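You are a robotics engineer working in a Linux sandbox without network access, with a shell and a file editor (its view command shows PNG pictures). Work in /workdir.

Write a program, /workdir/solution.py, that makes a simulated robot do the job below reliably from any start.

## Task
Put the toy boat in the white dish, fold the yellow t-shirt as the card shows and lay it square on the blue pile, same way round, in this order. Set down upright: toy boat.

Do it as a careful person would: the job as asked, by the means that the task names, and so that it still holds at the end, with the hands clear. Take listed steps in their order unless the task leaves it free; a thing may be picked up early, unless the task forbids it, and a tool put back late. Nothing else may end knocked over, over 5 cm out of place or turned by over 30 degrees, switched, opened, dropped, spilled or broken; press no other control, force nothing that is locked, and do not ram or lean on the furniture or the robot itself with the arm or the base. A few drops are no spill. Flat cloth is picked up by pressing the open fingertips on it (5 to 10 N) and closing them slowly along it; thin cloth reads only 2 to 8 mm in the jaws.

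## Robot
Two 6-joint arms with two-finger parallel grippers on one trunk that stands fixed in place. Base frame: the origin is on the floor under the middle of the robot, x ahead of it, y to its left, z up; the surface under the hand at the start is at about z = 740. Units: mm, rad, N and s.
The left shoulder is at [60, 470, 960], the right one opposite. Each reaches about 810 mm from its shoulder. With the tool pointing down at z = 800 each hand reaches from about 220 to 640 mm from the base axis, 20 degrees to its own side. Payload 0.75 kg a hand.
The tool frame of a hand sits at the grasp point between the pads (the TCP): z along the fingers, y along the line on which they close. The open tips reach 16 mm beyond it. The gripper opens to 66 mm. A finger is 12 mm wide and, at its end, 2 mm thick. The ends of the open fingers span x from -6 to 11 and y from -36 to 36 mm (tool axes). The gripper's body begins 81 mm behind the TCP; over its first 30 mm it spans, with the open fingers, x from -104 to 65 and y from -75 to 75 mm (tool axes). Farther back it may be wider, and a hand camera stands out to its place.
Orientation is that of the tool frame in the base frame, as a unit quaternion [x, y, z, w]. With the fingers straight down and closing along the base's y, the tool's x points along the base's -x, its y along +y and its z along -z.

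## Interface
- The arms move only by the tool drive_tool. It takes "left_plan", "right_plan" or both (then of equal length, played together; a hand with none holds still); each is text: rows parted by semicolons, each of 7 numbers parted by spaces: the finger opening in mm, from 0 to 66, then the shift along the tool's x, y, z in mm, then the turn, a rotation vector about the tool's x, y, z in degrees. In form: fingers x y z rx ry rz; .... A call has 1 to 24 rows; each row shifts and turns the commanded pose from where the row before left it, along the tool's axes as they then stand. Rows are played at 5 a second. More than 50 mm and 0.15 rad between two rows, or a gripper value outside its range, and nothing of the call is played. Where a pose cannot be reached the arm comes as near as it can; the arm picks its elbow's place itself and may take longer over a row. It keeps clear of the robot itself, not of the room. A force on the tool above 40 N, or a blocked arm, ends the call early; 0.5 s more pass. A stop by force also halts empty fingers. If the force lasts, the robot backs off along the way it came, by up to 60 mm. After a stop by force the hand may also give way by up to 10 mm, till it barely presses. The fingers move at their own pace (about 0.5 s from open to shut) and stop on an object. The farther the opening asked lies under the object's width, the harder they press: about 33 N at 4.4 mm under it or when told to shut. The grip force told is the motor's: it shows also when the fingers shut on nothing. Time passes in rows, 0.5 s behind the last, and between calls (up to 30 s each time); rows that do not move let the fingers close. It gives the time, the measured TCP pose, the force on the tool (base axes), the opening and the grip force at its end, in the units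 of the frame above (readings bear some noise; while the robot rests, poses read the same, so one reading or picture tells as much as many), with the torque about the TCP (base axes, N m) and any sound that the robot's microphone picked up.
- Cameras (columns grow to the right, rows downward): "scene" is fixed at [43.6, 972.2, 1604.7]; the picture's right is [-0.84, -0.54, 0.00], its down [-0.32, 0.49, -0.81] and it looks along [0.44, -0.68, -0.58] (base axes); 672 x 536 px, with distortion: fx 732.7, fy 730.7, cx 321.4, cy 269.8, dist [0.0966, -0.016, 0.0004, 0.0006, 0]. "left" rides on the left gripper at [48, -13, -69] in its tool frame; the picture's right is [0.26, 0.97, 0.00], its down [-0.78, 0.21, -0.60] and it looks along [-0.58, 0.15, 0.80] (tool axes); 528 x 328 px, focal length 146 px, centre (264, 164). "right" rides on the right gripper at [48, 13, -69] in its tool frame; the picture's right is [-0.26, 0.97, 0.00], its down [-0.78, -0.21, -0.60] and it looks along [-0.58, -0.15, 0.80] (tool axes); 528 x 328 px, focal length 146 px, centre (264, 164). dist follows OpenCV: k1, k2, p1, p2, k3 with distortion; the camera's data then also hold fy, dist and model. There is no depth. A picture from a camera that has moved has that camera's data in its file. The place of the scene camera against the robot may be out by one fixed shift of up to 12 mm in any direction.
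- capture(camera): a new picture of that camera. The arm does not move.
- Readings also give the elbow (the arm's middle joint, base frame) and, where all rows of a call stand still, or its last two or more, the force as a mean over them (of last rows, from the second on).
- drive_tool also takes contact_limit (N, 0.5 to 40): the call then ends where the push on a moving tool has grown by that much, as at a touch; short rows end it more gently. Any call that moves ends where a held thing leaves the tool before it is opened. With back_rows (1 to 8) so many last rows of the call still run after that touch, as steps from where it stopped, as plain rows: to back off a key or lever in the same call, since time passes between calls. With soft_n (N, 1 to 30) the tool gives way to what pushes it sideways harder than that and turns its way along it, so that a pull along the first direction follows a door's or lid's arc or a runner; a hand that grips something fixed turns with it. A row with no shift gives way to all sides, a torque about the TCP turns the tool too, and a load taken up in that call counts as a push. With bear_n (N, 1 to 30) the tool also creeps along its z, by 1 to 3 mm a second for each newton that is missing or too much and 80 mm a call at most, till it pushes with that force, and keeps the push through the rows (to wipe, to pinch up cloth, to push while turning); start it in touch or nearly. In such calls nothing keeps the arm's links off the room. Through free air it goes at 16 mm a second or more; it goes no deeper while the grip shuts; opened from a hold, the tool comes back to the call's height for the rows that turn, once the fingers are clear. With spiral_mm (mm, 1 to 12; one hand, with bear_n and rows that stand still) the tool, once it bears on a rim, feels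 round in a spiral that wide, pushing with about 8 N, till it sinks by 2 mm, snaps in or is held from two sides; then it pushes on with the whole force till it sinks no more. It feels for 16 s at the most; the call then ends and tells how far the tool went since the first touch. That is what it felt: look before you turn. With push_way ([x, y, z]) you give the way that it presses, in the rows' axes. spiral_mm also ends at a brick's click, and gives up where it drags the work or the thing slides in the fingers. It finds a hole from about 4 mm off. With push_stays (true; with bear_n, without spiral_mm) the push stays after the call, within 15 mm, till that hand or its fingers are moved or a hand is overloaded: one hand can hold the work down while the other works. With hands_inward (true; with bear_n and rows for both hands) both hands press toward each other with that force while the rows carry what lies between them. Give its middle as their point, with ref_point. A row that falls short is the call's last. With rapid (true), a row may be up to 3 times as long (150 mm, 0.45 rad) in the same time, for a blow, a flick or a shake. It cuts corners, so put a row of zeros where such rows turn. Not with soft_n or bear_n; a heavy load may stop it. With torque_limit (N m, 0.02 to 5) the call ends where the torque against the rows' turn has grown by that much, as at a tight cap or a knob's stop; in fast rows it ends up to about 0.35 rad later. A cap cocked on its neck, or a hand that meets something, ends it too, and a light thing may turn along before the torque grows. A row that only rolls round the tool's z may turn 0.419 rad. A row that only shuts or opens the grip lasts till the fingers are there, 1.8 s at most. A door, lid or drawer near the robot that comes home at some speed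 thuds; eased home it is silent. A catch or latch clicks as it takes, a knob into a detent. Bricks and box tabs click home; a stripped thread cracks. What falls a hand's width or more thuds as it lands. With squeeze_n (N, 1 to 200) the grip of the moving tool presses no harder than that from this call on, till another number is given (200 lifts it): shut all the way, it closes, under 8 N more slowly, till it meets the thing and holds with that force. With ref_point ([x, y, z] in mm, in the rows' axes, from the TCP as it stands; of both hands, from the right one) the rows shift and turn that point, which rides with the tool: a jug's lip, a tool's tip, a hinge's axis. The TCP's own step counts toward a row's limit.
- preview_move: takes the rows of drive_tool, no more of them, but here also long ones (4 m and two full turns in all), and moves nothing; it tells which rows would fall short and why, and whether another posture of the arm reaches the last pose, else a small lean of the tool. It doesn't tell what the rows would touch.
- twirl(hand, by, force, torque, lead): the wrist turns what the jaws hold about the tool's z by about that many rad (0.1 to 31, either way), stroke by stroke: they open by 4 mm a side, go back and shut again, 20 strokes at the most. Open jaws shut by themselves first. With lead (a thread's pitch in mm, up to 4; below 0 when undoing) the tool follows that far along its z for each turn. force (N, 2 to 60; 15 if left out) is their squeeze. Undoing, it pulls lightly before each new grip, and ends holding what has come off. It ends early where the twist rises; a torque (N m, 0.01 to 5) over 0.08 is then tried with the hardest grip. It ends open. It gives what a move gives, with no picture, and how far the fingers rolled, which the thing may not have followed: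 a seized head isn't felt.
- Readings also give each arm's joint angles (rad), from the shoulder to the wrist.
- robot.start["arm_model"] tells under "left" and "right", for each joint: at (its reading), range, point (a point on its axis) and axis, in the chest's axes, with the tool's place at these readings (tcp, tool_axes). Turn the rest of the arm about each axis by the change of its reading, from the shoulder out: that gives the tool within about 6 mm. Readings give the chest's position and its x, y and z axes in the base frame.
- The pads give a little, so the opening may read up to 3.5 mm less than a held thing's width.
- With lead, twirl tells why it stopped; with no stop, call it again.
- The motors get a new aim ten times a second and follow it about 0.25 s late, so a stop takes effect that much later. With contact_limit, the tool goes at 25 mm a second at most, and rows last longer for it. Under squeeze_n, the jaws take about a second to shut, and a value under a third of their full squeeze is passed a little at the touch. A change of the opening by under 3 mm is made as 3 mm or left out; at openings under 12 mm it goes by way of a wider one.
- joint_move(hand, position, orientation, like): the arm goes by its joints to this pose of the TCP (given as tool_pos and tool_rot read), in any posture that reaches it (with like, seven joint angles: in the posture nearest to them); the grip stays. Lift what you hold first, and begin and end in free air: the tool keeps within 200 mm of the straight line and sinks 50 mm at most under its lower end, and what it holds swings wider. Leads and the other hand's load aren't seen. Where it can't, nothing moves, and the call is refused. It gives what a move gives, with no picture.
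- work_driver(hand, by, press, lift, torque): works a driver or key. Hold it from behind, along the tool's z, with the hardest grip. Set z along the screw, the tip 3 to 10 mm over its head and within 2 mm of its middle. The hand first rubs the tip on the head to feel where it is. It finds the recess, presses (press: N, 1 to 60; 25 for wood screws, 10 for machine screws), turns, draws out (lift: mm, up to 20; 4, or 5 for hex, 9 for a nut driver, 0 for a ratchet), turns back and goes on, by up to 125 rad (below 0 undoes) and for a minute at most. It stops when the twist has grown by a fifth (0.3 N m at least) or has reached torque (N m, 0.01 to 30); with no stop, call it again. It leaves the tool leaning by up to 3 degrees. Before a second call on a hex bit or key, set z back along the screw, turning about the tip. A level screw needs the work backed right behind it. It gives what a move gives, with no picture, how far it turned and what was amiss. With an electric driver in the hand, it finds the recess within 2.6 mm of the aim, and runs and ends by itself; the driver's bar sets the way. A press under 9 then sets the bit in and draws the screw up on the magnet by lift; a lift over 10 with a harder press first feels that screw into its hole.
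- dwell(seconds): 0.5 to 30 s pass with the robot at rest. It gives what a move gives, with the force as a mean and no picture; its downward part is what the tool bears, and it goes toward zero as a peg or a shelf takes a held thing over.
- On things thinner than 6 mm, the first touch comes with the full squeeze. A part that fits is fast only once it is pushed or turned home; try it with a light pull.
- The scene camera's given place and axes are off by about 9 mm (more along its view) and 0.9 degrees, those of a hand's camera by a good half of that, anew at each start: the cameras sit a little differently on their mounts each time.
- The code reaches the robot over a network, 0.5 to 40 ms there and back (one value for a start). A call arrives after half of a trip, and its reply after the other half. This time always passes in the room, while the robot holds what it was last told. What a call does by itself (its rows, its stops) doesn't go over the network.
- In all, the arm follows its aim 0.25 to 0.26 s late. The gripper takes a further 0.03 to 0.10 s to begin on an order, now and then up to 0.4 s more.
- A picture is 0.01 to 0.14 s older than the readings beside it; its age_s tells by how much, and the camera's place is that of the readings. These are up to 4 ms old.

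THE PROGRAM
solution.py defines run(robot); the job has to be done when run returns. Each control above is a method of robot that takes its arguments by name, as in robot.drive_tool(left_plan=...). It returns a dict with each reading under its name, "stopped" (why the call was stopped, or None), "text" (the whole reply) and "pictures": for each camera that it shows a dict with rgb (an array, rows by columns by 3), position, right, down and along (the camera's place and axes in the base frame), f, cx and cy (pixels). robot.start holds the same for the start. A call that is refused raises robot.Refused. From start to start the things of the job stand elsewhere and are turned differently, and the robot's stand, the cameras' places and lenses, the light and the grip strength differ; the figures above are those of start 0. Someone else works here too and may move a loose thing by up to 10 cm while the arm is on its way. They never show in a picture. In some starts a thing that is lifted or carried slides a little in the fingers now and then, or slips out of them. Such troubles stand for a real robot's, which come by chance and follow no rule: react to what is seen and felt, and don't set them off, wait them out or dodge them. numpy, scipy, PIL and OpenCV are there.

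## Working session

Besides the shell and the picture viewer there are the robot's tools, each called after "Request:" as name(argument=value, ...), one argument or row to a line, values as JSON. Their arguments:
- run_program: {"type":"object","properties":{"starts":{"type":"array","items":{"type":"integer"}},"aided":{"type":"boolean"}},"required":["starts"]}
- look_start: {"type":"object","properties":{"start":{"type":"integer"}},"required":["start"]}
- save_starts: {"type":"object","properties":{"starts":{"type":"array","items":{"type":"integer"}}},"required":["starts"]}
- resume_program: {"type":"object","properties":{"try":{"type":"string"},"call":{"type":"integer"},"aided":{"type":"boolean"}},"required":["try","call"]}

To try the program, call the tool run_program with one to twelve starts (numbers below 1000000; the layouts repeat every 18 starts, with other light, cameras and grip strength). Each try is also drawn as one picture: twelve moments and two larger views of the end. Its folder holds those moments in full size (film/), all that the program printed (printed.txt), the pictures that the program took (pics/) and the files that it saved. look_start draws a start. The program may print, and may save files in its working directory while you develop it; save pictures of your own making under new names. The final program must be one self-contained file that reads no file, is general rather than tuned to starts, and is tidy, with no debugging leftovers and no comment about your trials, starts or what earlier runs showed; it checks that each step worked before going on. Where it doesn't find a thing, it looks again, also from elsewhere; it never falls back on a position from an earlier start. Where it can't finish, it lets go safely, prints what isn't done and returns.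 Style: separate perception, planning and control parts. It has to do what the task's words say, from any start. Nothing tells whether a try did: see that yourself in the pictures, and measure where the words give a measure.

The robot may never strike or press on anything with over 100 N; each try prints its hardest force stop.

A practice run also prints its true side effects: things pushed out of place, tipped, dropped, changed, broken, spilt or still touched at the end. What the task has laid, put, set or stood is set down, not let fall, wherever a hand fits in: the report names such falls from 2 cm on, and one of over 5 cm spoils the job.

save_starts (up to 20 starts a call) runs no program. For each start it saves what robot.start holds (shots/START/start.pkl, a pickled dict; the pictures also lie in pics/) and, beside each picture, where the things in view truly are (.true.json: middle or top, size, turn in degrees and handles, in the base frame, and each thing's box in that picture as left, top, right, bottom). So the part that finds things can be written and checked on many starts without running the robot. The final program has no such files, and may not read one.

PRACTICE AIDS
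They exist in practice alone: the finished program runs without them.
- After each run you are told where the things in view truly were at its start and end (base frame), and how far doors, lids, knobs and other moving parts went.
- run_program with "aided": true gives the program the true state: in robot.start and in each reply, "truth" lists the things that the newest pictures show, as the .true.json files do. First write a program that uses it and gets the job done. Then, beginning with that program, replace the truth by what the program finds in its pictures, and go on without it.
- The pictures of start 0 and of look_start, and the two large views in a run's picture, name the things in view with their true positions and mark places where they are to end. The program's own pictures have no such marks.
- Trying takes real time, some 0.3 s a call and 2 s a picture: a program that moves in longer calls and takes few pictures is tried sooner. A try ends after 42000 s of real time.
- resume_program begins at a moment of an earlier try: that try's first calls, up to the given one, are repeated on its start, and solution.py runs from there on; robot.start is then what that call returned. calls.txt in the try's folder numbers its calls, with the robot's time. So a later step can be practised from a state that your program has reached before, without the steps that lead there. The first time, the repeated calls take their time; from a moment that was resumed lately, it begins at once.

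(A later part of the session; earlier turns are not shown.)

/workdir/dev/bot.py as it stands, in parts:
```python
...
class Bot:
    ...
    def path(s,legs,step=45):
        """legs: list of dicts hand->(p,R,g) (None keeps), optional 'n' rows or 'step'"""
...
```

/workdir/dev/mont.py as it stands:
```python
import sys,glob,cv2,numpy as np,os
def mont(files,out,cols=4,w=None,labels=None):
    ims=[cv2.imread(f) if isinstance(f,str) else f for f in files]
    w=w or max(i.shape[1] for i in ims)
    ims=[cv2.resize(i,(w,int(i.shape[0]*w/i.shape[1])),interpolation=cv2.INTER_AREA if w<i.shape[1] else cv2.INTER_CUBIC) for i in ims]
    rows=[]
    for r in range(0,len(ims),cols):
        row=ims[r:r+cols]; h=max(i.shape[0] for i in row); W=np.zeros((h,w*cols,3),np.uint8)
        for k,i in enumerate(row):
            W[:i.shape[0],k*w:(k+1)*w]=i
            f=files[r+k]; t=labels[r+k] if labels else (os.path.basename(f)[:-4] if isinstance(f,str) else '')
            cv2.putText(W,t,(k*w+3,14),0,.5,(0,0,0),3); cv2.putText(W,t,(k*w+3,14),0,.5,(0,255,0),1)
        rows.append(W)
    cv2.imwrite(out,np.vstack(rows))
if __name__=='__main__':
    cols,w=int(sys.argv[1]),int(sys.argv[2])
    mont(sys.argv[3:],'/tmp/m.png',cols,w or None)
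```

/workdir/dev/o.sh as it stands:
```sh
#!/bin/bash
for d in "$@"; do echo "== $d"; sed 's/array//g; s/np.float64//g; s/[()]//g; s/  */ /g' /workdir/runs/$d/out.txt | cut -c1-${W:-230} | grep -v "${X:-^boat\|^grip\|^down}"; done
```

```bash
cd /workdir/dev; cp final_041.py ../solution.py; for s in 184 202 220 183 176 175 171 169 179 185 170 173; do W=250 ./o.sh 042_start$s | grep -E "^==|^drawn|^package|fold held|hanging|laid|size|JUDGE|again|Not done|Error|STOP|UNREACH|WRIST|MEET|TEXT"; done; python3 - <<'E'
import glob,cv2,sys
sys.path.insert(0,'/workdir/dev')
from mont import mont
ims=[];L=[]
for s in (184,202,220,183,176,175,171,169,179,185,170,173):
    for f in sorted(glob.glob(f'/workdir/runs/042_start{s}/m_*pile.png')):
        ims.append(cv2.imread(f)[:,110:510]); L.append(f'{s} {f[-10:-8]}')
mont(ims,'/tmp/m.png',6,310,L)
E
```

```text
== 042_start184
[32 t=23.1 r=39] surveyed Boxcentre=[535.4, 129.8], yaw=-0.7517029837584115, size=[212. , 189.8] {'name': 'folded blue t-shirt', 'centre': [547.0, 131.0, 771.0], 'size': [189.0, 229.0, 21.0], 'yaw': -133.0, 'tilt': 0, 'foot_top_z': [761.0, 782.0]}
dish Boxcentre=[646.2, -91.2], yaw=1.2566370614359172, size=[121., 96.] [644.0, -90.0, 751.0]
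dish Boxcentre=[ 676.2, -102.5], yaw=1.1868238913561442, size=[121., 96.] [674.0, -101.0, 751.0]
dish Boxcentre=[ 675. , -102.5], yaw=1.1868238913561442, size=[121., 96.] [673.0, -101.0, 751.0]
dish Boxcentre=[ 675. , -102.5], yaw=1.1868238913561442, size=[121., 96.] [673.0, -101.0, 751.0]
drawn 23.99999999999999 {'left': 0.0, 'right': 0.0} ends [110.6 60.4] [107.4 -68.2]
package Boxcentre=[ 313.4, -206.2], yaw=0.4300042568845213, size=[205.1, 201.9] 0.0 [[199.8, 73.5], [211.1, -73.2]]
pile Boxcentre=[543. , 135.7], yaw=-0.7510410812866611, size=[220.5, 186.1] [550.0, 135.0, 771.0] -132.0
fold held {'left': 7.7, 'right': 8.1}
hanging {'left': 7.6, 'right': 8.1}
laid [-1.6, 0.6, -6.3], 7.5 [-2.2, -7.2, -9. ], 7.8
 size [-9.5 8.8] edges [ 1.7 -4.3 7.1 -5.3] sides -9.939532 7.7821336 neck [95.8 5.2] [38. 31.1 14.3 69.6 29.7]
[235 t=299.2 r=3108] JUDGE 1 0.7 something sticks out
dish Boxcentre=[ 675. , -102.5], yaw=1.1868238913561442, size=[121., 96.] [673.0, -101.0, 751.0]
[241 t=307.7 r=3116] end {'name': 'toy boat', 'centre': [675.0, -97.0, 762.0], 'size': [60.0, 28.0, 35.0], 'yaw': 27.0, 'tilt': 0, 'foot_top_z': [745.0, 780.0]}
== 042_start202
[32 t=22.7 r=41] surveyed Boxcentre=[538.7, 132.8], yaw=-0.7517031169164667, size=[210.1, 182.3] {'name': 'folded blue t-shirt', 'centre': [547.0, 131.0, 771.0], 'size': [189.0, 229.0, 21.0], 'yaw': -133.0, 'tilt': 0, 'foot_top_z': [761.0, 782.0]}
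dish Boxcentre=[647.5, -90. ], yaw=1.3264502315156905, size=[121., 96.] [644.0, -90.0, 751.0]
dish Boxcentre=[ 676.2, -100. ], yaw=1.1868238913561442, size=[121., 96.] [672.0, -99.0, 751.0]
dish Boxcentre=[676.2, -98.8], yaw=1.1868238913561442, size=[121., 96.] [672.0, -99.0, 751.0]
dish Boxcentre=[675. , -98.8], yaw=1.1868238913561442, size=[121., 96.] [672.0, -99.0, 751.0]
drawn 23.999999999999975 {'left': 0.0, 'right': 0.0} ends [139.2 76.5] [140.4 -49. ]
package Boxcentre=[326.5, 324.4], yaw=0.8153836719951473, size=[288.6, 216.9] 23.7 [[425.5, 580.7], [409.9, 528.7]]
[228 t=283.2 r=2500] JUDGE 1 inf the shirt has not folded to the right size
Not done: the t-shirt does not lie neatly on the pile the shirt has not folded to the right size.
core.Trouble: the shirt has not folded to the right size
[230 t=286.5 r=2536] end {'name': 'toy boat', 'centre': [679.0, -96.0, 762.0], 'size': [60.0, 28.0, 35.0], 'yaw': 30.0, 'tilt': 0, 'foot_top_z': [745.0, 780.0]}
== 042_start220
[32 t=22.8 r=42] surveyed Boxcentre=[538.6, 132.2], yaw=-0.7409829614225156, size=[210.8, 180.5] {'name': 'folded blue t-shirt', 'centre': [547.0, 131.0, 771.0], 'size': [189.0, 229.0, 21.0], 'yaw': -133.0, 'tilt': 0, 'foot_top_z': [761.0, 782.0]}
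dish Boxcentre=[647.5, -91.2], yaw=1.2566370614359172, size=[121., 96.] [644.0, -90.0, 751.0]
dish Boxcentre=[ 676.2, -100. ], yaw=1.1868238913561442, size=[121., 96.] [674.0, -98.0, 751.0]
dish Boxcentre=[ 676.2, -100. ], yaw=1.1868238913561442, size=[121., 96.] [674.0, -98.0, 751.0]
dish Boxcentre=[677.5, -98.8], yaw=1.1868238913561442, size=[121., 96.] [674.0, -98.0, 751.0]
drawn 35.99999999999999 {'left': 56.80472845667214, 'right': 57.23678988346188} ends [92.8 67.7] [102.8 -34.4]
package Boxcentre=[ 311. , -184.3], yaw=0.33357834664380137, size=[201.4, 212.8] -1.8 [[201. , 85.8], [191.4, -75.4]]
pile Boxcentre=[544.3, 136.9], yaw=-0.7650098651599124, size=[217.4, 188.7] [551.0, 139.0, 771.0] -133.0
fold held {'left': 7.0, 'right': 7.9}
hanging {'left': 7.0, 'right': 7.9}
laid [-1.9, -1.5, -3.7], 6.6 [ 0.2, -1.4, -3.1], 7.5
 size [ 4.9 10.2] edges [ 1.1 -9.8 8.8 14.4] sides -11.619832 8.698602 neck [ 86.4 -43. ] [ 40.9 57.6 34.4 68.9 152.6]
 size [10.1 12.5] edges [ 4.1 -6.7 8.1 16.4] sides -8.812659 8.9992485 neck [ 91. -14.9] [50.1 65.7 37.4 67. 37.8]
[282 t=380.1 r=3764] JUDGE 1 0.67 something sticks out
dish Boxcentre=[677.5, -98.8], yaw=1.1868238913561442, size=[121., 96.] [674.0, -98.0, 751.0]
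[288 t=388.6 r=3771] end {'name': 'toy boat', 'centre': [674.0, -97.0, 762.0], 'size': [60.0, 28.0, 35.0], 'yaw': 31.0, 'tilt': 0, 'foot_top_z': [745.0, 780.0]}
== 042_start183
[32 t=22.3 r=42] surveyed Boxcentre=[308.7, 255.8], yaw=-0.03919560597545946, size=[215.4, 185.1] {'name': 'folded blue t-shirt', 'centre': [320.0, 261.0, 771.0], 'size': [189.0, 229.0, 21.0], 'yaw': -92.0, 'tilt': 0, 'foot_top_z': [761.0, 782.0]}
dish Boxcentre=[521.2, 92.5], yaw=1.6057029118347832, size=[121., 96.] [529.0, 99.0, 751.0]
dish Boxcentre=[537.5, 118.8], yaw=1.6057029118347832, size=[121., 96.] [544.0, 125.0, 751.0]
dish Boxcentre=[537.5, 118.8], yaw=1.6057029118347832, size=[121., 96.] [544.0, 125.0, 751.0]
dish Boxcentre=[537.5, 118.8], yaw=1.6057029118347832, size=[121., 96.] [544.0, 125.0, 751.0]
dish Boxcentre=[537.5, 118.8], yaw=1.6057029118347832, size=[121., 96.] [544.0, 125.0, 751.0]
drawn 36.00000000000001 {'left': 61.33926153135985, 'right': 57.60760868215755} ends [76.4 56.3] [103.3 -68.7]
package Boxcentre=[ 324.2, -181.6], yaw=0.6488729820616355, size=[232.7, 180.7] 7.3 [[199.7, 64.6], [209.1, -56.5]]
pile Boxcentre=[308.8, 256.6], yaw=-0.04668219923322743, size=[218. , 180.2] [320.0, 261.0, 771.0] -92.0
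fold held {'left': 2.2, 'right': 8.7}
fold held {'left': 4.2, 'right': 8.7}
fold held {'left': 2.5, 'right': 8.7}
hanging {'left': 2.5, 'right': 8.7}
laid [ 0.2, 0.1, -0.6], 2.5 [ 1. , -1.6, -0.5], 7.8
 size [25.7 0.8] edges [ 0.2 30.4 0.4 -4.8] sides -20.805449 5.886526 neck False [102.9 121.6 22.5 156. inf]
[288 t=367.0 r=3543] JUDGE 1 inf its collar doesn't show in the middle
Not done: the t-shirt does not lie neatly on the pile its collar doesn't show in the middle.
[290 t=370.8 r=3545] end {'name': 'toy boat', 'centre': [549.0, 122.0, 762.0], 'size': [60.0, 28.0, 35.0], 'yaw': 145.0, 'tilt': 0, 'foot_top_z': [745.0, 780.0]}
== 042_start176
[32 t=23.2 r=44] surveyed Boxcentre=[379. , 160.3], yaw=-0.027770644899018038, size=[220.9, 175.9] {'name': 'folded blue t-shirt', 'centre': [392.0, 160.0, 771.0], 'size': [189.0, 229.0, 21.0], 'yaw': -91.0, 'tilt': 0, 'foot_top_z': [761.0, 782.0]}
dish Boxcentre=[611.2, 82.5], yaw=1.117010721276371, size=[121., 96.] [614.0, 88.0, 751.0]
dish Boxcentre=[621.2, 110. ], yaw=1.0471975511965976, size=[121., 96.] [625.0, 114.0, 751.0]
dish Boxcentre=[621.2, 110. ], yaw=1.0471975511965976, size=[121., 96.] [625.0, 114.0, 751.0]
dish Boxcentre=[621.2, 108.8], yaw=1.117010721276371, size=[121., 96.] [625.0, 114.0, 751.0]
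dish Boxcentre=[621.2, 110. ], yaw=1.117010721276371, size=[121., 96.] [625.0, 114.0, 751.0]
drawn 47.99999999999999 {'left': 76.70315852387364, 'right': 73.0945243313837} ends [83.9 62.1] [ 93. -62.6]
package Boxcentre=[ 331.1, -202.1], yaw=0.6043702697506115, size=[215.6, 198.5] 4.9 [[182.8, 73.1], [182.9, -72.4]]
pile Boxcentre=[383.5, 155.8], yaw=-0.015267768736517416, size=[217.8, 177.3] [392.0, 160.0, 771.0] -91.0
fold held {'left': 7.3, 'right': 7.5}
hanging {'left': 7.3, 'right': 7.5}
laid [1.6, 1. , 0.5], 7.2 [-1. , -2.2, -5.1], 7.3
 size [-6.3 4.6] edges [-3.4 0.5 7.3 -7.5] sides -11.381352 10.52015 neck [86.5 -3.3] [25.3 42.1 50.9 33.2 41.2]
[273 t=357.2 r=3379] JUDGE 1 0.51 it doesn't lie square on the pile
dish Boxcentre=[621.2, 110. ], yaw=1.0471975511965976, size=[121., 96.] [625.0, 114.0, 751.0]
[279 t=365.4 r=3386] end {'name': 'toy boat', 'centre': [625.0, 115.0, 762.0], 'size': [60.0, 28.0, 35.0], 'yaw': -34.0, 'tilt': 0, 'foot_top_z': [745.0, 780.0]}
== 042_start175
[32 t=21.8 r=43] surveyed Boxcentre=[343.6, 279. ], yaw=-0.11487665204305841, size=[216.3, 180.6] {'name': 'folded blue t-shirt', 'centre': [347.0, 278.0, 771.0], 'size': [189.0, 229.0, 21.0], 'yaw': -97.0, 'tilt': 0, 'foot_top_z': [761.0, 782.0]}
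dish Boxcentre=[631.2, 188.8], yaw=1.53588974175501, size=[121., 96.] [626.0, 190.0, 751.0]
dish Boxcentre=[631.2, 188.8], yaw=1.53588974175501, size=[121., 96.] [626.0, 190.0, 751.0]
dish Boxcentre=[631.2, 188.8], yaw=1.53588974175501, size=[121., 96.] [626.0, 190.0, 751.0]
dish Boxcentre=[631.2, 188.8], yaw=1.53588974175501, size=[121., 96.] [626.0, 190.0, 751.0]
[154 t=167.9 r=1198] STOPPED stopped in row 2 left hand: the held thing left the tool; the commanded pose is now the measured one
drawn 0.0 {'left': 0.0, 'right': 0.0} ends [78.8 69.2] [109.2 -60.6]
package Boxcentre=[ 344.1, -175.3], yaw=0.4273161376207821, size=[202.8, 202.8] -3.6 [[202. , 73.4], [194.3, -79.2]]
pile Boxcentre=[346.6, 279. ], yaw=-0.12256827826802602, size=[217.6, 178.3] [347.0, 278.0, 771.0] -97.0
pile Boxcentre=[343.8, 267.8], yaw=-0.14761044493589, size=[216. , 177.2] [343.0, 267.0, 771.0] -99.0
fold held {'left': 8.3, 'right': 7.8}
hanging {'left': 8.3, 'right': 7.8}
laid [1.2, 2.3, 0.6], 8.5 [ 0.2, -3.3, -3.7], 7.6
 size [-2.2 15.4] edges [ 6.5 -0.2 8.8 -2.2] sides 2.9020474 11.058092 neck [85.8 -3.1] [61.7 44.2 25.6 28.7 26.5]
[259 t=330.7 r=3195] JUDGE 1 0.62 it is not the size of the others
dish Boxcentre=[631.2, 188.8], yaw=1.53588974175501, size=[121., 96.] [626.0, 190.0, 751.0]
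[265 t=338.8 r=3202] end {'name': 'toy boat', 'centre': [628.0, 190.0, 762.0], 'size': [60.0, 28.0, 35.0], 'yaw': -26.0, 'tilt': 0, 'foot_top_z': [745.0, 780.0]}
== 042_start171
[32 t=21.7 r=41] surveyed Boxcentre=[340.7, 298.5], yaw=0.043450892150161076, size=[216.4, 193.3] {'name': 'folded blue t-shirt', 'centre': [354.0, 308.0, 771.0], 'size': [189.0, 229.0, 21.0], 'yaw': -90.0, 'tilt': 0, 'foot_top_z': [761.0, 782.0]}
dish Boxcentre=[590., 210.], yaw=1.0471975511965976, size=[121., 96.] [596.0, 211.0, 751.0]
dish Boxcentre=[590., 210.], yaw=1.0471975511965976, size=[121., 96.] [596.0, 211.0, 751.0]
dish Boxcentre=[590., 210.], yaw=1.0471975511965976, size=[121., 96.] [596.0, 211.0, 751.0]
drawn 24.000000000000018 {'left': 0.0, 'right': 0.0} ends [85.6 86.7] [124.8 -44.9]
package Boxcentre=[ 359.3, -152.7], yaw=0.44759435667835773, size=[198.9, 210.2] -5.2 [[198.2, 75.7], [189.3, -79.1]]
pile Boxcentre=[343. , 305.7], yaw=0.004223502763530397, size=[218. , 179.6] [354.0, 308.0, 771.0] -90.0
pile Boxcentre=[340.3, 245.4], yaw=-0.012915159938290604, size=[215.4, 177.7] [351.0, 246.0, 771.0] -92.0
fold held {'left': 7.4, 'right': 9.0}
hanging {'left': 7.0, 'right': 9.0}
laid [ 1.6, 0.4, -0.8], 7.0 [ 0.8, -3.2, 3.1], 8.3
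 size [-1.6 22.9] edges [ 9.9 -10.2 12.7 8.3] sides 5.4169955 14.480765 neck [ 80.6 -22.6] [91.6 57.9 31.9 25.6 74. ]
 size [-6.7 26.7] edges [ 20.6 -13.4 5.8 6.4] sides 2.8018415 22.894012 neck [86.1 -0.5] [106.8 91.6 32.6 33.3 16.1]
[313 t=410.7 r=3827] JUDGE 1 1.07 it is not the size of the others
pile Boxcentre=[335.4, 313. ], yaw=0.13459199033088406, size=[215.4, 218.3] [352.0, 307.0, 771.0] -88.0
Not done: the t-shirt does not lie neatly on the pile it is not the size of the others.
core.Trouble: it is not the size of the others
[324 t=426.4 r=3866] end {'name': 'toy boat', 'centre': [597.0, 209.0, 762.0], 'size': [60.0, 28.0, 35.0], 'yaw': -26.0, 'tilt': 0, 'foot_top_z': [745.0, 780.0]}
== 042_start169
[32 t=22.4 r=42] surveyed Boxcentre=[389.1, 371.1], yaw=-0.2782996681230081, size=[215.1, 186.1] {'name': 'folded blue t-shirt', 'centre': [396.0, 371.0, 771.0], 'size': [189.0, 229.0, 21.0], 'yaw': -107.0, 'tilt': 0, 'foot_top_z': [761.0, 782.0]}
dish Boxcentre=[665. , 267.5], yaw=1.6057029118347832, size=[121., 96.] [664.0, 261.0, 751.0]
dish Boxcentre=[665. , 267.5], yaw=1.6057029118347832, size=[121., 96.] [664.0, 261.0, 751.0]
dish Boxcentre=[665. , 267.5], yaw=1.6057029118347832, size=[121., 96.] [664.0, 261.0, 751.0]
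dish Boxcentre=[666.2, 267.5], yaw=1.6057029118347832, size=[121., 96.] [664.0, 261.0, 751.0]
drawn 0.0 {'left': 0.0, 'right': 0.0} ends [76.3 66.6] [106.5 -62.2]
package Boxcentre=[ 353.4, -169. ], yaw=0.4130222264866005, size=[205.2, 202. ] -6.9 [[200.6, 64.2], [193.5, -79.1]]
pile Boxcentre=[390.6, 374.6], yaw=-0.2832914830591048, size=[218.7, 180.4] [396.0, 371.0, 771.0] -107.0
pile Boxcentre=[363.6, 285.2], yaw=-0.3099145156754885, size=[216.4, 177.2] [367.0, 280.0, 771.0] -109.0
fold held {'left': 7.8, 'right': 7.3}
hanging {'left': 7.8, 'right': 7.3}
laid [2.3, 2.5, 0.1], 7.8 [-0.2, -5.8, -3.9], 7.1
 size [-9.8 7.4] edges [ 8.5 -6.3 -1.2 -3.6] sides -3.6309562 9.656539 neck [82.6 -8.6] [39.2 38.6 20.6 32.4 23.3]
[266 t=341.6 r=3215] JUDGE 1 0.39 it is not the size of the others
pile Boxcentre=[397.4, 377.6], yaw=-0.21009553739303213, size=[212. , 196.8] [397.0, 369.0, 771.0] -105.0
dish Boxcentre=[665. , 267.5], yaw=1.6057029118347832, size=[121., 96.] [664.0, 261.0, 751.0]
[281 t=362.5 r=3273] end {'name': 'toy boat', 'centre': [664.0, 261.0, 762.0], 'size': [60.0, 28.0, 35.0], 'yaw': 161.0, 'tilt': 0, 'foot_top_z': [745.0, 780.0]}
== 042_start179
[32 t=22.2 r=41] surveyed Boxcentre=[348.2, 300. ], yaw=0.17021192968602258, size=[216. , 180.5] {'name': 'folded blue t-shirt', 'centre': [352.0, 302.0, 771.0], 'size': [189.0, 229.0, 21.0], 'yaw': -82.0, 'tilt': 0, 'foot_top_z': [761.0, 782.0]}
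dish Boxcentre=[592.5, 237.5], yaw=2.0943951023931953, size=[121., 96.] [590.0, 237.0, 751.0]
dish Boxcentre=[591.2, 237.5], yaw=2.0943951023931953, size=[121., 96.] [590.0, 237.0, 751.0]
dish Boxcentre=[592.5, 237.5], yaw=2.0943951023931953, size=[121., 96.] [590.0, 237.0, 751.0]
dish Boxcentre=[591.2, 237.5], yaw=2.0943951023931953, size=[121., 96.] [590.0, 237.0, 751.0]
drawn 0.0 {'left': 0.0, 'right': 0.0} ends [75.6 71.7] [105.4 -62. ]
package Boxcentre=[ 339.5, -168.2], yaw=0.42431055698264325, size=[203.6, 189.5] -2.6 [[199.3, 61.5], [188.8, -77. ]]
pile Boxcentre=[349.5, 301.7], yaw=0.1327582669309128, size=[219.8, 180.3] [352.0, 302.0, 771.0] -82.0
pile Boxcentre=[361.7, 201.4], yaw=0.10075351473486391, size=[215.7, 177.8] [363.0, 201.0, 771.0] -85.0
fold held {'left': 7.0, 'right': 7.5}
hanging {'left': 7.0, 'right': 7.5}
laid [ 1.1, 1.8, -0.5], 6.8 [ 0.6, -0.9, 0.6], 7.3
 size [-2.4 6. ] edges [ 3.5 -0.4 2.5 -2. ] sides -4.7162604 5.8359284 neck [83.7 -0.9] [23.8 23.3 6.7 39. 0.1]
[247 t=322.1 r=3123] JUDGE 1 0.39 something sticks out
pile Boxcentre=[353.7, 303.9], yaw=0.1896544000931155, size=[219.8, 196.1] [349.0, 302.0, 771.0] -80.0
dish Boxcentre=[591.2, 237.5], yaw=2.0943951023931953, size=[121., 96.] [590.0, 237.0, 751.0]
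[262 t=343.2 r=3203] end {'name': 'toy boat', 'centre': [588.0, 237.0, 762.0], 'size': [60.0, 28.0, 35.0], 'yaw': -24.0, 'tilt': 0, 'foot_top_z': [745.0, 780.0]}
== 042_start185
[32 t=21.9 r=41] surveyed Boxcentre=[338.4, 306.3], yaw=0.0, size=[214.5, 186. ] {'name': 'folded blue t-shirt', 'centre': [342.0, 315.0, 771.0], 'size': [189.0, 229.0, 21.0], 'yaw': -92.0, 'tilt': 0, 'foot_top_z': [761.0, 782.0]}
dish Boxcentre=[652.5, 171.2], yaw=0.9773843811168246, size=[121., 96.] [651.0, 177.0, 751.0]
dish Boxcentre=[652.5, 171.2], yaw=0.9773843811168246, size=[121., 96.] [651.0, 177.0, 751.0]
dish Boxcentre=[652.5, 171.2], yaw=0.9773843811168246, size=[121., 96.] [651.0, 177.0, 751.0]
dish Boxcentre=[652.5, 172.5], yaw=0.9773843811168246, size=[121., 96.] [651.0, 177.0, 751.0]
drawn 11.99999999999997 {'left': 0.0, 'right': 0.0} ends [91.3 64.8] [124.6 -63.5]
package Boxcentre=[ 360.3, -152.5], yaw=0.5116603648521655, size=[200.2, 201. ] -2.2 [[191.9, 66.9], [193.8, -85.4]]
pile Boxcentre=[338.8, 311.1], yaw=-0.0377293438195767, size=[218.2, 180. ] [342.0, 315.0, 771.0] -92.0
pile Boxcentre=[334.8, 256.1], yaw=-0.05907310176094047, size=[216.8, 177.9] [337.0, 259.0, 771.0] -94.0
fold held {'left': 8.4, 'right': 8.3}
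hanging {'left': 8.3, 'right': 8.3}
laid [ 0.3, 1.3, -0.3], 8.3 [-2.1, -2.2, -3.7], 7.3
 size [-8.6 9.1] edges [-1.3 -5.1 9.7 -4.2] sides -6.94277 11.896533 neck [75. -4.6] [36.5 47.6 51.9 37.2 43.4]
[248 t=314.5 r=3100] JUDGE 1 0.52 it doesn't lie square on the pile
pile Boxcentre=[340.3, 310.7], yaw=-0.06313679568011595, size=[213.2, 196. ] [339.0, 317.0, 771.0] -89.0
dish Boxcentre=[652.5, 171.2], yaw=0.9773843811168246, size=[121., 96.] [651.0, 177.0, 751.0]
[263 t=334.7 r=3183] end {'name': 'toy boat', 'centre': [656.0, 175.0, 762.0], 'size': [60.0, 28.0, 35.0], 'yaw': 154.0, 'tilt': 0, 'foot_top_z': [745.0, 780.0]}
== 042_start170
[32 t=24.1 r=42] surveyed Boxcentre=[390.9, 404. ], yaw=-0.1380060729523418, size=[216.5, 180.1] {'name': 'folded blue t-shirt', 'centre': [395.0, 403.0, 771.0], 'size': [189.0, 229.0, 21.0], 'yaw': -99.0, 'tilt': 0, 'foot_top_z': [761.0, 782.0]}
dish Boxcentre=[605. , 293.8], yaw=1.53588974175501, size=[121., 96.] [600.0, 291.0, 751.0]
dish Boxcentre=[605. , 293.8], yaw=1.53588974175501, size=[121., 96.] [600.0, 291.0, 751.0]
dish Boxcentre=[605. , 293.8], yaw=1.53588974175501, size=[121., 96.] [600.0, 291.0, 751.0]
dish Boxcentre=[605. , 293.8], yaw=1.53588974175501, size=[121., 96.] [600.0, 291.0, 751.0]
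drawn 0.0 {'left': 0.0, 'right': 0.0} ends [71.7 71.1] [105.6 -57.9]
package Boxcentre=[ 353.7, -172.9], yaw=0.44060931361036093, size=[200.5, 193.1] -4.5 [[196.5, 60.7], [195.7, -82.7]]
pile Boxcentre=[394.2, 404.6], yaw=-0.15553608082166448, size=[219. , 180.5] [395.0, 403.0, 771.0] -99.0
pile Boxcentre=[367.3, 250.2], yaw=-0.19102067416100416, size=[215. , 178.3] [366.0, 248.0, 771.0] -102.0
fold held {'left': 7.7, 'right': 8.6}
hanging {'left': 7.7, 'right': 8.3}
laid [1.3, 2.9, 0.3], 8.0 [-3. , -2.5, -3.6], 8.3
 size [-6.4 4.3] edges [ 2.9 -6.5 0.8 -0.6] sides -5.568269 7.862118 neck [77. 2.9] [25.7 31.4 49. 36.9 inf]
[253 t=345.7 r=3196] JUDGE 1 inf its collar doesn't show in the middle
pile Boxcentre=[390.2, 408.8], yaw=-0.16580337897383324, size=[215.1, 194.1] [389.0, 405.0, 771.0] -97.0
Not done: the t-shirt does not lie neatly on the pile its collar doesn't show in the middle.
[264 t=363.5 r=3267] end {'name': 'toy boat', 'centre': [603.0, 290.0, 762.0], 'size': [60.0, 28.0, 35.0], 'yaw': -19.0, 'tilt': 0, 'foot_top_z': [745.0, 780.0]}
== 042_start173
[32 t=22.0 r=43] surveyed Boxcentre=[336.8, 299.6], yaw=0.0447462287372404, size=[216. , 186.2] {'name': 'folded blue t-shirt', 'centre': [347.0, 306.0, 771.0], 'size': [189.0, 229.0, 21.0], 'yaw': -90.0, 'tilt': 0, 'foot_top_z': [761.0, 782.0]}
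dish Boxcentre=[566.2, 130. ], yaw=2.0943951023931953, size=[121., 96.] [570.0, 132.0, 751.0]
dish Boxcentre=[591.2, 141.2], yaw=2.1642082724729685, size=[121., 96.] [596.0, 143.0, 751.0]
dish Boxcentre=[592.5, 141.2], yaw=2.1642082724729685, size=[121., 96.] [596.0, 143.0, 751.0]
dish Boxcentre=[591.2, 141.2], yaw=2.1642082724729685, size=[121., 96.] [595.0, 143.0, 751.0]
dish Boxcentre=[591.2, 141.2], yaw=2.1642082724729685, size=[121., 96.] [595.0, 143.0, 751.0]
drawn 12.000000000000027 {'left': 0.0, 'right': 0.0} ends [86.6 69.5] [107.4 -58.3]
package Boxcentre=[ 332.6, -177.5], yaw=0.4715981450668939, size=[197.3, 193.9] -4.2 [[191.3, 63.3], [191.6, -77.2]]
pile Boxcentre=[337.4, 304.1], yaw=-0.0017793140571772683, size=[218.5, 179.8] [347.0, 306.0, 771.0] -90.0
pile Boxcentre=[338.8, 248. ], yaw=-0.02615804517934462, size=[216., 177.] [347.0, 249.0, 771.0] -92.0
fold held {'left': 8.9, 'right': 8.4}
hanging {'left': 8.9, 'right': 8.4}
laid [ 0.8, 1.3, -1.5], 8.4 [-6.5, -4.6, -7.3], 7.8
 size [-13.6 -1.4] edges [ 1.3 -18.4 -2.7 4.8] sides -8.309395 2.8207753 neck [76.1 11.2] [54.3 73.6 6.7 37. 41.7]
[260 t=335.7 r=3133] JUDGE 1 0.74 its edges are not on the pile's
pile Boxcentre=[332.6, 307.8], yaw=0.038639100083409636, size=[210.7, 187.8] [348.0, 307.0, 771.0] -88.0
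dish Boxcentre=[591.2, 141.2], yaw=2.1642082724729685, size=[121., 96.] [595.0, 143.0, 751.0]
[275 t=355.9 r=3184] end {'name': 'toy boat', 'centre': [594.0, 143.0, 762.0], 'size': [60.0, 28.0, 35.0], 'yaw': -33.0, 'tilt': 0, 'foot_top_z': [745.0, 780.0]}
```

View /tmp/m.png

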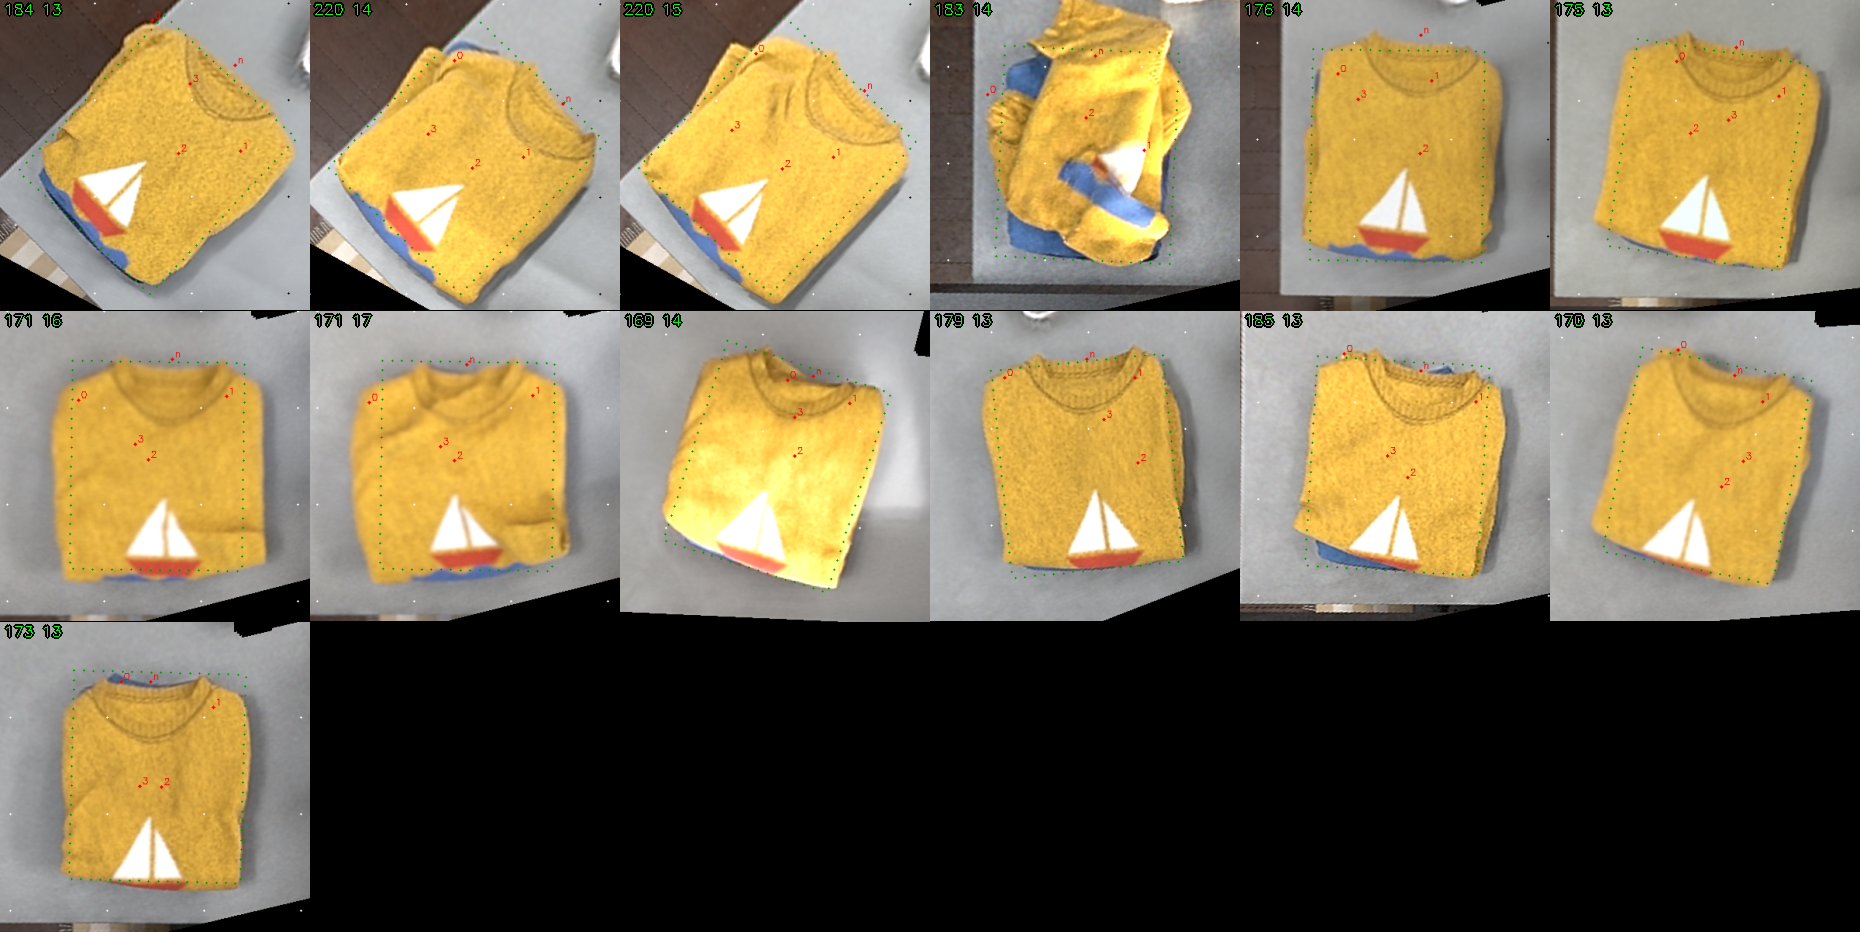

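```bash
cd /workdir/dev; wc -l src/*.py; cat o.sh; W=250 ./o.sh 042_start202 | tail -80; ls ../runs/042_start202
```

```text
    34 src/p00_head.py
   226 src/p10_kin.py
   160 src/p20_control.py
   111 src/p30_calib.py
   119 src/p40_see.py
   216 src/p45_find.py
   207 src/p47_shirt.py
   248 src/p50_plan.py
   277 src/p55_clothplan.py
   221 src/p60_job.py
   164 src/p70_cloth.py
   148 src/p75_spread.py
   145 src/p80_fold.py
   230 src/p85_stack.py
  2506 total
#!/bin/bash
for d in "$@"; do echo "== $d"; sed 's/array//g; s/np.float64//g; s/[()]//g; s/  */ /g' /workdir/runs/$d/out.txt | cut -c1-${W:-230} | grep -v "${X:-^boat\|^grip\|^down}"; done
== 042_start202
[32 t=22.7 r=41] surveyed Boxcentre=[538.7, 132.8], yaw=-0.7517031169164667, size=[210.1, 182.3] {'name': 'folded blue t-shirt', 'centre': [547.0, 131.0, 771.0], 'size': [189.0, 229.0, 21.0], 'yaw': -133.0, 'tilt': 0, 'foot_top_z': [761.0, 782.0]}
dish Boxcentre=[647.5, -90. ], yaw=1.3264502315156905, size=[121., 96.] [644.0, -90.0, 751.0]
rim 15 [142. 144. 148. 226.]
nudged [576.7 -72.3 752. ] [636.8 -87.3 752. ] [-5.7 11.9 13.7] [-17.7 -10.4 6.6]
dish Boxcentre=[ 676.2, -100. ], yaw=1.1868238913561442, size=[121., 96.] [672.0, -99.0, 751.0]
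rim 17 [158. 170. 215. 235.]
dish Boxcentre=[676.2, -98.8], yaw=1.1868238913561442, size=[121., 96.] [672.0, -99.0, 751.0]
best_frame [ 230. -348.] 40.0 -9.962168190608319
best_frame [ 212. -360.] 34.0 -4.320354134276162
best_frame [ 212. -360.] 34.0 -0.43890087407061684
best_frame [ 600. -170.] 5.0 23.354371640696968
whole Framecentre=[ 269.8, -199. ], yaw=1.1565153596588733 0.26 False
hem fit - None print 312.0
[72 t=69.9 r=89] 01tips [[265.0, -41.0, 742.0], [211.0, -115.0, 742.0], [207.0, -156.0, 741.0], [329.0, -19.0, 741.0]] [329.0, -196.0, 742.0] 813.0
 shut 1.5 'left', 3.1, 25.8, [302.9, -3.3, 740. ], [ 1. , -3.7, 2.9], 14, 3 'right', 3.7, 6.8, [ 224.4, -173.6, 740. ], [ 5.3, 2.8, 10.8], 145, 41 
 stretch 240 237
 stretch 260 256
 stretch 280 277
 stretch 300 298
 stretch 320 316
 stretch 340 337
 stretch 360 357
 stretch 380 378
 stretch 400 394
 stretch 420 412
 stretch 440 424
 stretch 460 437
[92 t=92.9 r=480] stretch [[418.0, -26.0, 926.0], [462.0, -318.0, 941.0], [466.0, -374.0, 1195.0], [437.0, 54.0, 1123.0]] [465.0, -197.0, 1075.0] [ 420.7 30.7 1183.4] [ 473.2 -402.6 1199.6] [2.9, 3.6]
whole Framecentre=[ 251.7, -393.2], yaw=1.2639414977154622 0.22 False
hem fit S Framecentre=[ 17.4, -205.7], yaw=0.0803634612551205 print 48.0
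[104 t=106.6 r=615] 03hem [[439.0, -23.0, 743.0], [461.0, -317.0, 745.0], [277.0, -372.0, 770.0], [288.0, 34.0, 752.0]] [371.0, -200.0, 746.0] 786.0
 shut 1.6 'left', 5.3, 3.6, [423. , -31.1, 740. ], [-0.8, -6.3, 4.4], -40, 10 'right', 3.2, 26.2, [ 447.6, -311.4, 740. ], [-0.8, 1.1, 3.2], 50, 0 
[112 t=119.8 r=774] hem [[138.0, -242.0, 1190.0], [289.0, -480.0, 1189.0], [322.0, -509.0, 878.0], [81.0, -246.0, 848.0]] [213.0, -379.0, 795.0] [ 128.6 -239.6 1186.7] [ 286.8 -483.7 1191.2] [2.4, 3.2]
whole Framecentre=[ 220.2, -359.4], yaw=0.6148695340013457 0.78 True
hem fit S Framecentre=[ 215.8, -361. ], yaw=0.5974008230743522 print 0.0
[124 t=138.8 r=952] 05hem [[485.0, 11.0, 750.0], [656.0, -243.0, 746.0], [423.0, -428.0, 746.0], [179.0, -115.0, 741.0]] [241.0, -331.0, 747.0] 765.0
 shut 1.5 'left', 2.7, 4.9, [472.1, -7.2, 740. ], [ 0. , -5.2, 5.7], -11, 17 'right', 8.7, 2.3, [ 636.2, -233. , 740. ], [4.7, 1.6, 8.3], -41, 28 
[132 t=152.5 r=1091] hem [[131.0, -237.0, 1185.0], [305.0, -478.0, 1169.0], [309.0, -507.0, 883.0], [141.0, -211.0, 858.0]] [206.0, -375.0, 804.0] [ 124.3 -239.7 1190.8] [ 281.5 -485. 1191.4] [2.6, 2.6]
whole Framecentre=[ 222.9, -362.2], yaw=0.6171759599600202 0.84 True
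[144 t=167.2 r=1171] 07flat [[493.0, -3.0, 742.0], [641.0, -231.0, 742.0], [429.0, -416.0, 746.0], [287.0, -122.0, 761.0]] [239.0, -345.0, 742.0] 770.0
dish Boxcentre=[675. , -98.8], yaw=1.1868238913561442, size=[121., 96.] [672.0, -99.0, 751.0]
frame [ 226. -365.1] 36.1 0.83 40:96/140 80:144/177 120:167/193 160:212/189 200:164/156 240:97/157 280:159/158 320:159/159 360:159/159 400:157/161
[152 t=175.6 r=1179] 08fold [[493.0, -3.0, 742.0], [641.0, -231.0, 742.0], [429.0, -416.0, 746.0], [287.0, -122.0, 761.0]] [239.0, -345.0, 742.0] 770.0
strip Framecentre=[ 226. , -365.1], yaw=0.6304881243251452 [ 50. 110.] -6 -40
 shut 1.5 'right', 4.2, 16.5, [ 246.1, -104.4, 740. ], [-0.4, -2. , 6. ], 21, 17 'left', 3.6, 4.8, [476.1, -7. , 740. ], [ 4.3, -4.6, 5.2], -84, 17 
turn in {'right': [165.6, 199.9], 'left': [410.9, 138.1]} {'right': [163.6, 24.2], [-0., 0.], 'left': [408.9, 34.4], [ 0., -0.]}
frame [ 183.2 -231.9] 25.6 0.78 40:79/157 80:87/209 120:93/240 160:96/207 200:97/158 240:88/158 280:102/156 320:99/156 360:91/157 400:81/158
[169 t=199.0 r=1436] 09fold [[523.0, -2.0, 758.0], [611.0, -174.0, 742.0], [382.0, -388.0, 747.0], [357.0, -130.0, 745.0]] [193.0, -217.0, 742.0] 777.0
 shut 1.5 'right', 6.5, 3.3, [ 592.4, -197.3, 740. ], [0.6, 3.5, 5.3], 26, 3 
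turn in {'right': [ 385. , -145.5]} {'right': [383. , -30.3], [ 0., -0.]}
frame [ 185.1 -239.2] 28.8 0.84 40:79/132 80:88/170 120:91/193 160:92/190 200:91/111 240:89/109 280:91/108 320:86/107 360:80/104 400:66/102
[183 t=221.4 r=1656] 10fold [[532.0, -1.0, 756.0], [574.0, -101.0, 764.0], [402.0, -345.0, 746.0], [360.0, -130.0, 745.0]] [195.0, -218.0, 742.0] 777.0
 shut 1.6 'right', 3.6, 3.5, [ 402., -338., 740.], [-1.5, -0.8, 3.7], 29, 0 
turn in {'right': [ 142.5, -191.1]} {'right': [120.5, -9.3], [-0., 0.]}
frame [ 186.5 -231.9] 23.8 0.79 40:80/101 80:91/103 120:97/101 160:101/99 200:103/97 240:108/95 280:109/92 320:108/86 360:98/80 400:92/75
[197 t=244.6 r=1916] 11fold [[532.0, -1.0, 756.0], [572.0, -96.0, 766.0], [293.0, -182.0, 749.0], [360.0, -130.0, 745.0]] [196.0, -219.0, 742.0] 777.0
trim 23.45326377054164 [325. 96.]
 shut 1.5 'right', 6.1, 7.8, [444.3, -13.2, 740. ], [3.5, 2. , 6.8], 24, 3 
turn in {'right': [325., 96.]} {'right': [323. , 53.5], [ 0., -0.]}
frame [ 192.2 -222. ] 23.0 0.8 40:80/100 80:92/102 120:97/100 160:99/98 200:98/95 240:90/93 280:83/88 320:72/81 360:98/72 400:77/64
[211 t=261.4 r=2131] 12fold [[536.0, -3.0, 769.0], [569.0, -76.0, 769.0], [298.0, -171.0, 748.0], [367.0, -122.0, 745.0]] [201.0, -209.0, 742.0] 789.0
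hem [384.4 64.7] [401.1 -57.8]
 shut 1.8 'left', 4.2, 22.5, [490.2, -16.1, 740. ], [-5.5, -5.9, 8.9], -33, 41 'right', 4.1, 16.9, [ 560.6, -128.9, 740. ], [-6.9, -0.2, 6.5], 49, 7 
[219 t=274.8 r=2355] hemdown [[312.0, -95.0, 814.0], [352.0, -157.0, 802.0], [304.0, -170.0, 748.0], [371.0, -123.0, 745.0]] [206.0, -208.0, 742.0] [ 273.6 -102.1 785.4] [ 341.4 -215.3 788.7] [4.2, 4.1]
drawn 23.999999999999975 {'left': 0.0, 'right': 0.0} ends [139.2 76.5] [140.4 -49. ]
package Boxcentre=[326.5, 324.4], yaw=0.8153836719951473, size=[288.6, 216.9] 23.7 [[425.5, 580.7], [409.9, 528.7]]
[228 t=283.2 r=2500] 14package [[328.0, 403.0, 946.0], [364.0, 407.0, 705.0], [336.0, 422.0, 522.0], [359.0, 300.0, 664.0]] [341.0, 317.0, 548.0] 977.0
[228 t=283.2 r=2500] JUDGE 1 inf the shirt has not folded to the right size
Not done: the t-shirt does not lie neatly on the pile the shirt has not folded to the right size.
Traceback most recent call last:
 File "/workdir/dev/core.py", line 2499, in run
 fold_and_stackbench, boat_job
 ~~~~~~~~~~~~~~^^^^^^^^^^^^^^^^^
 File "/workdir/dev/core.py", line 2482, in fold_and_stack
 raise Troubleflaw
core.Trouble: the shirt has not folded to the right size
[230 t=286.5 r=2536] end {'name': 'toy boat', 'centre': [679.0, -96.0, 762.0], 'size': [60.0, 28.0, 35.0], 'yaw': 30.0, 'tilt': 0, 'foot_top_z': [745.0, 780.0]}
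bench.pkl
calls.log
calls.txt
film
film.png
m_01tips.png
m_03hem.png
m_05hem.png
m_07flat.png
m_08fold.png
m_09fold.png
m_10fold.png
m_11fold.png
m_12fold.png
m_14package.png
out.txt
pics
printed.txt
s_01tips.pkl
s_03hem.pkl
s_05hem.pkl
s_07flat.pkl
s_08fold.pkl
s_09fold.pkl
s_10fold.pkl
s_11fold.pkl
s_12fold.pkl
s_14package.pkl
solution.py
texts.log
v_02stretch.png
v_04hem.png
v_06hem.png
v_13hemdown.png
```

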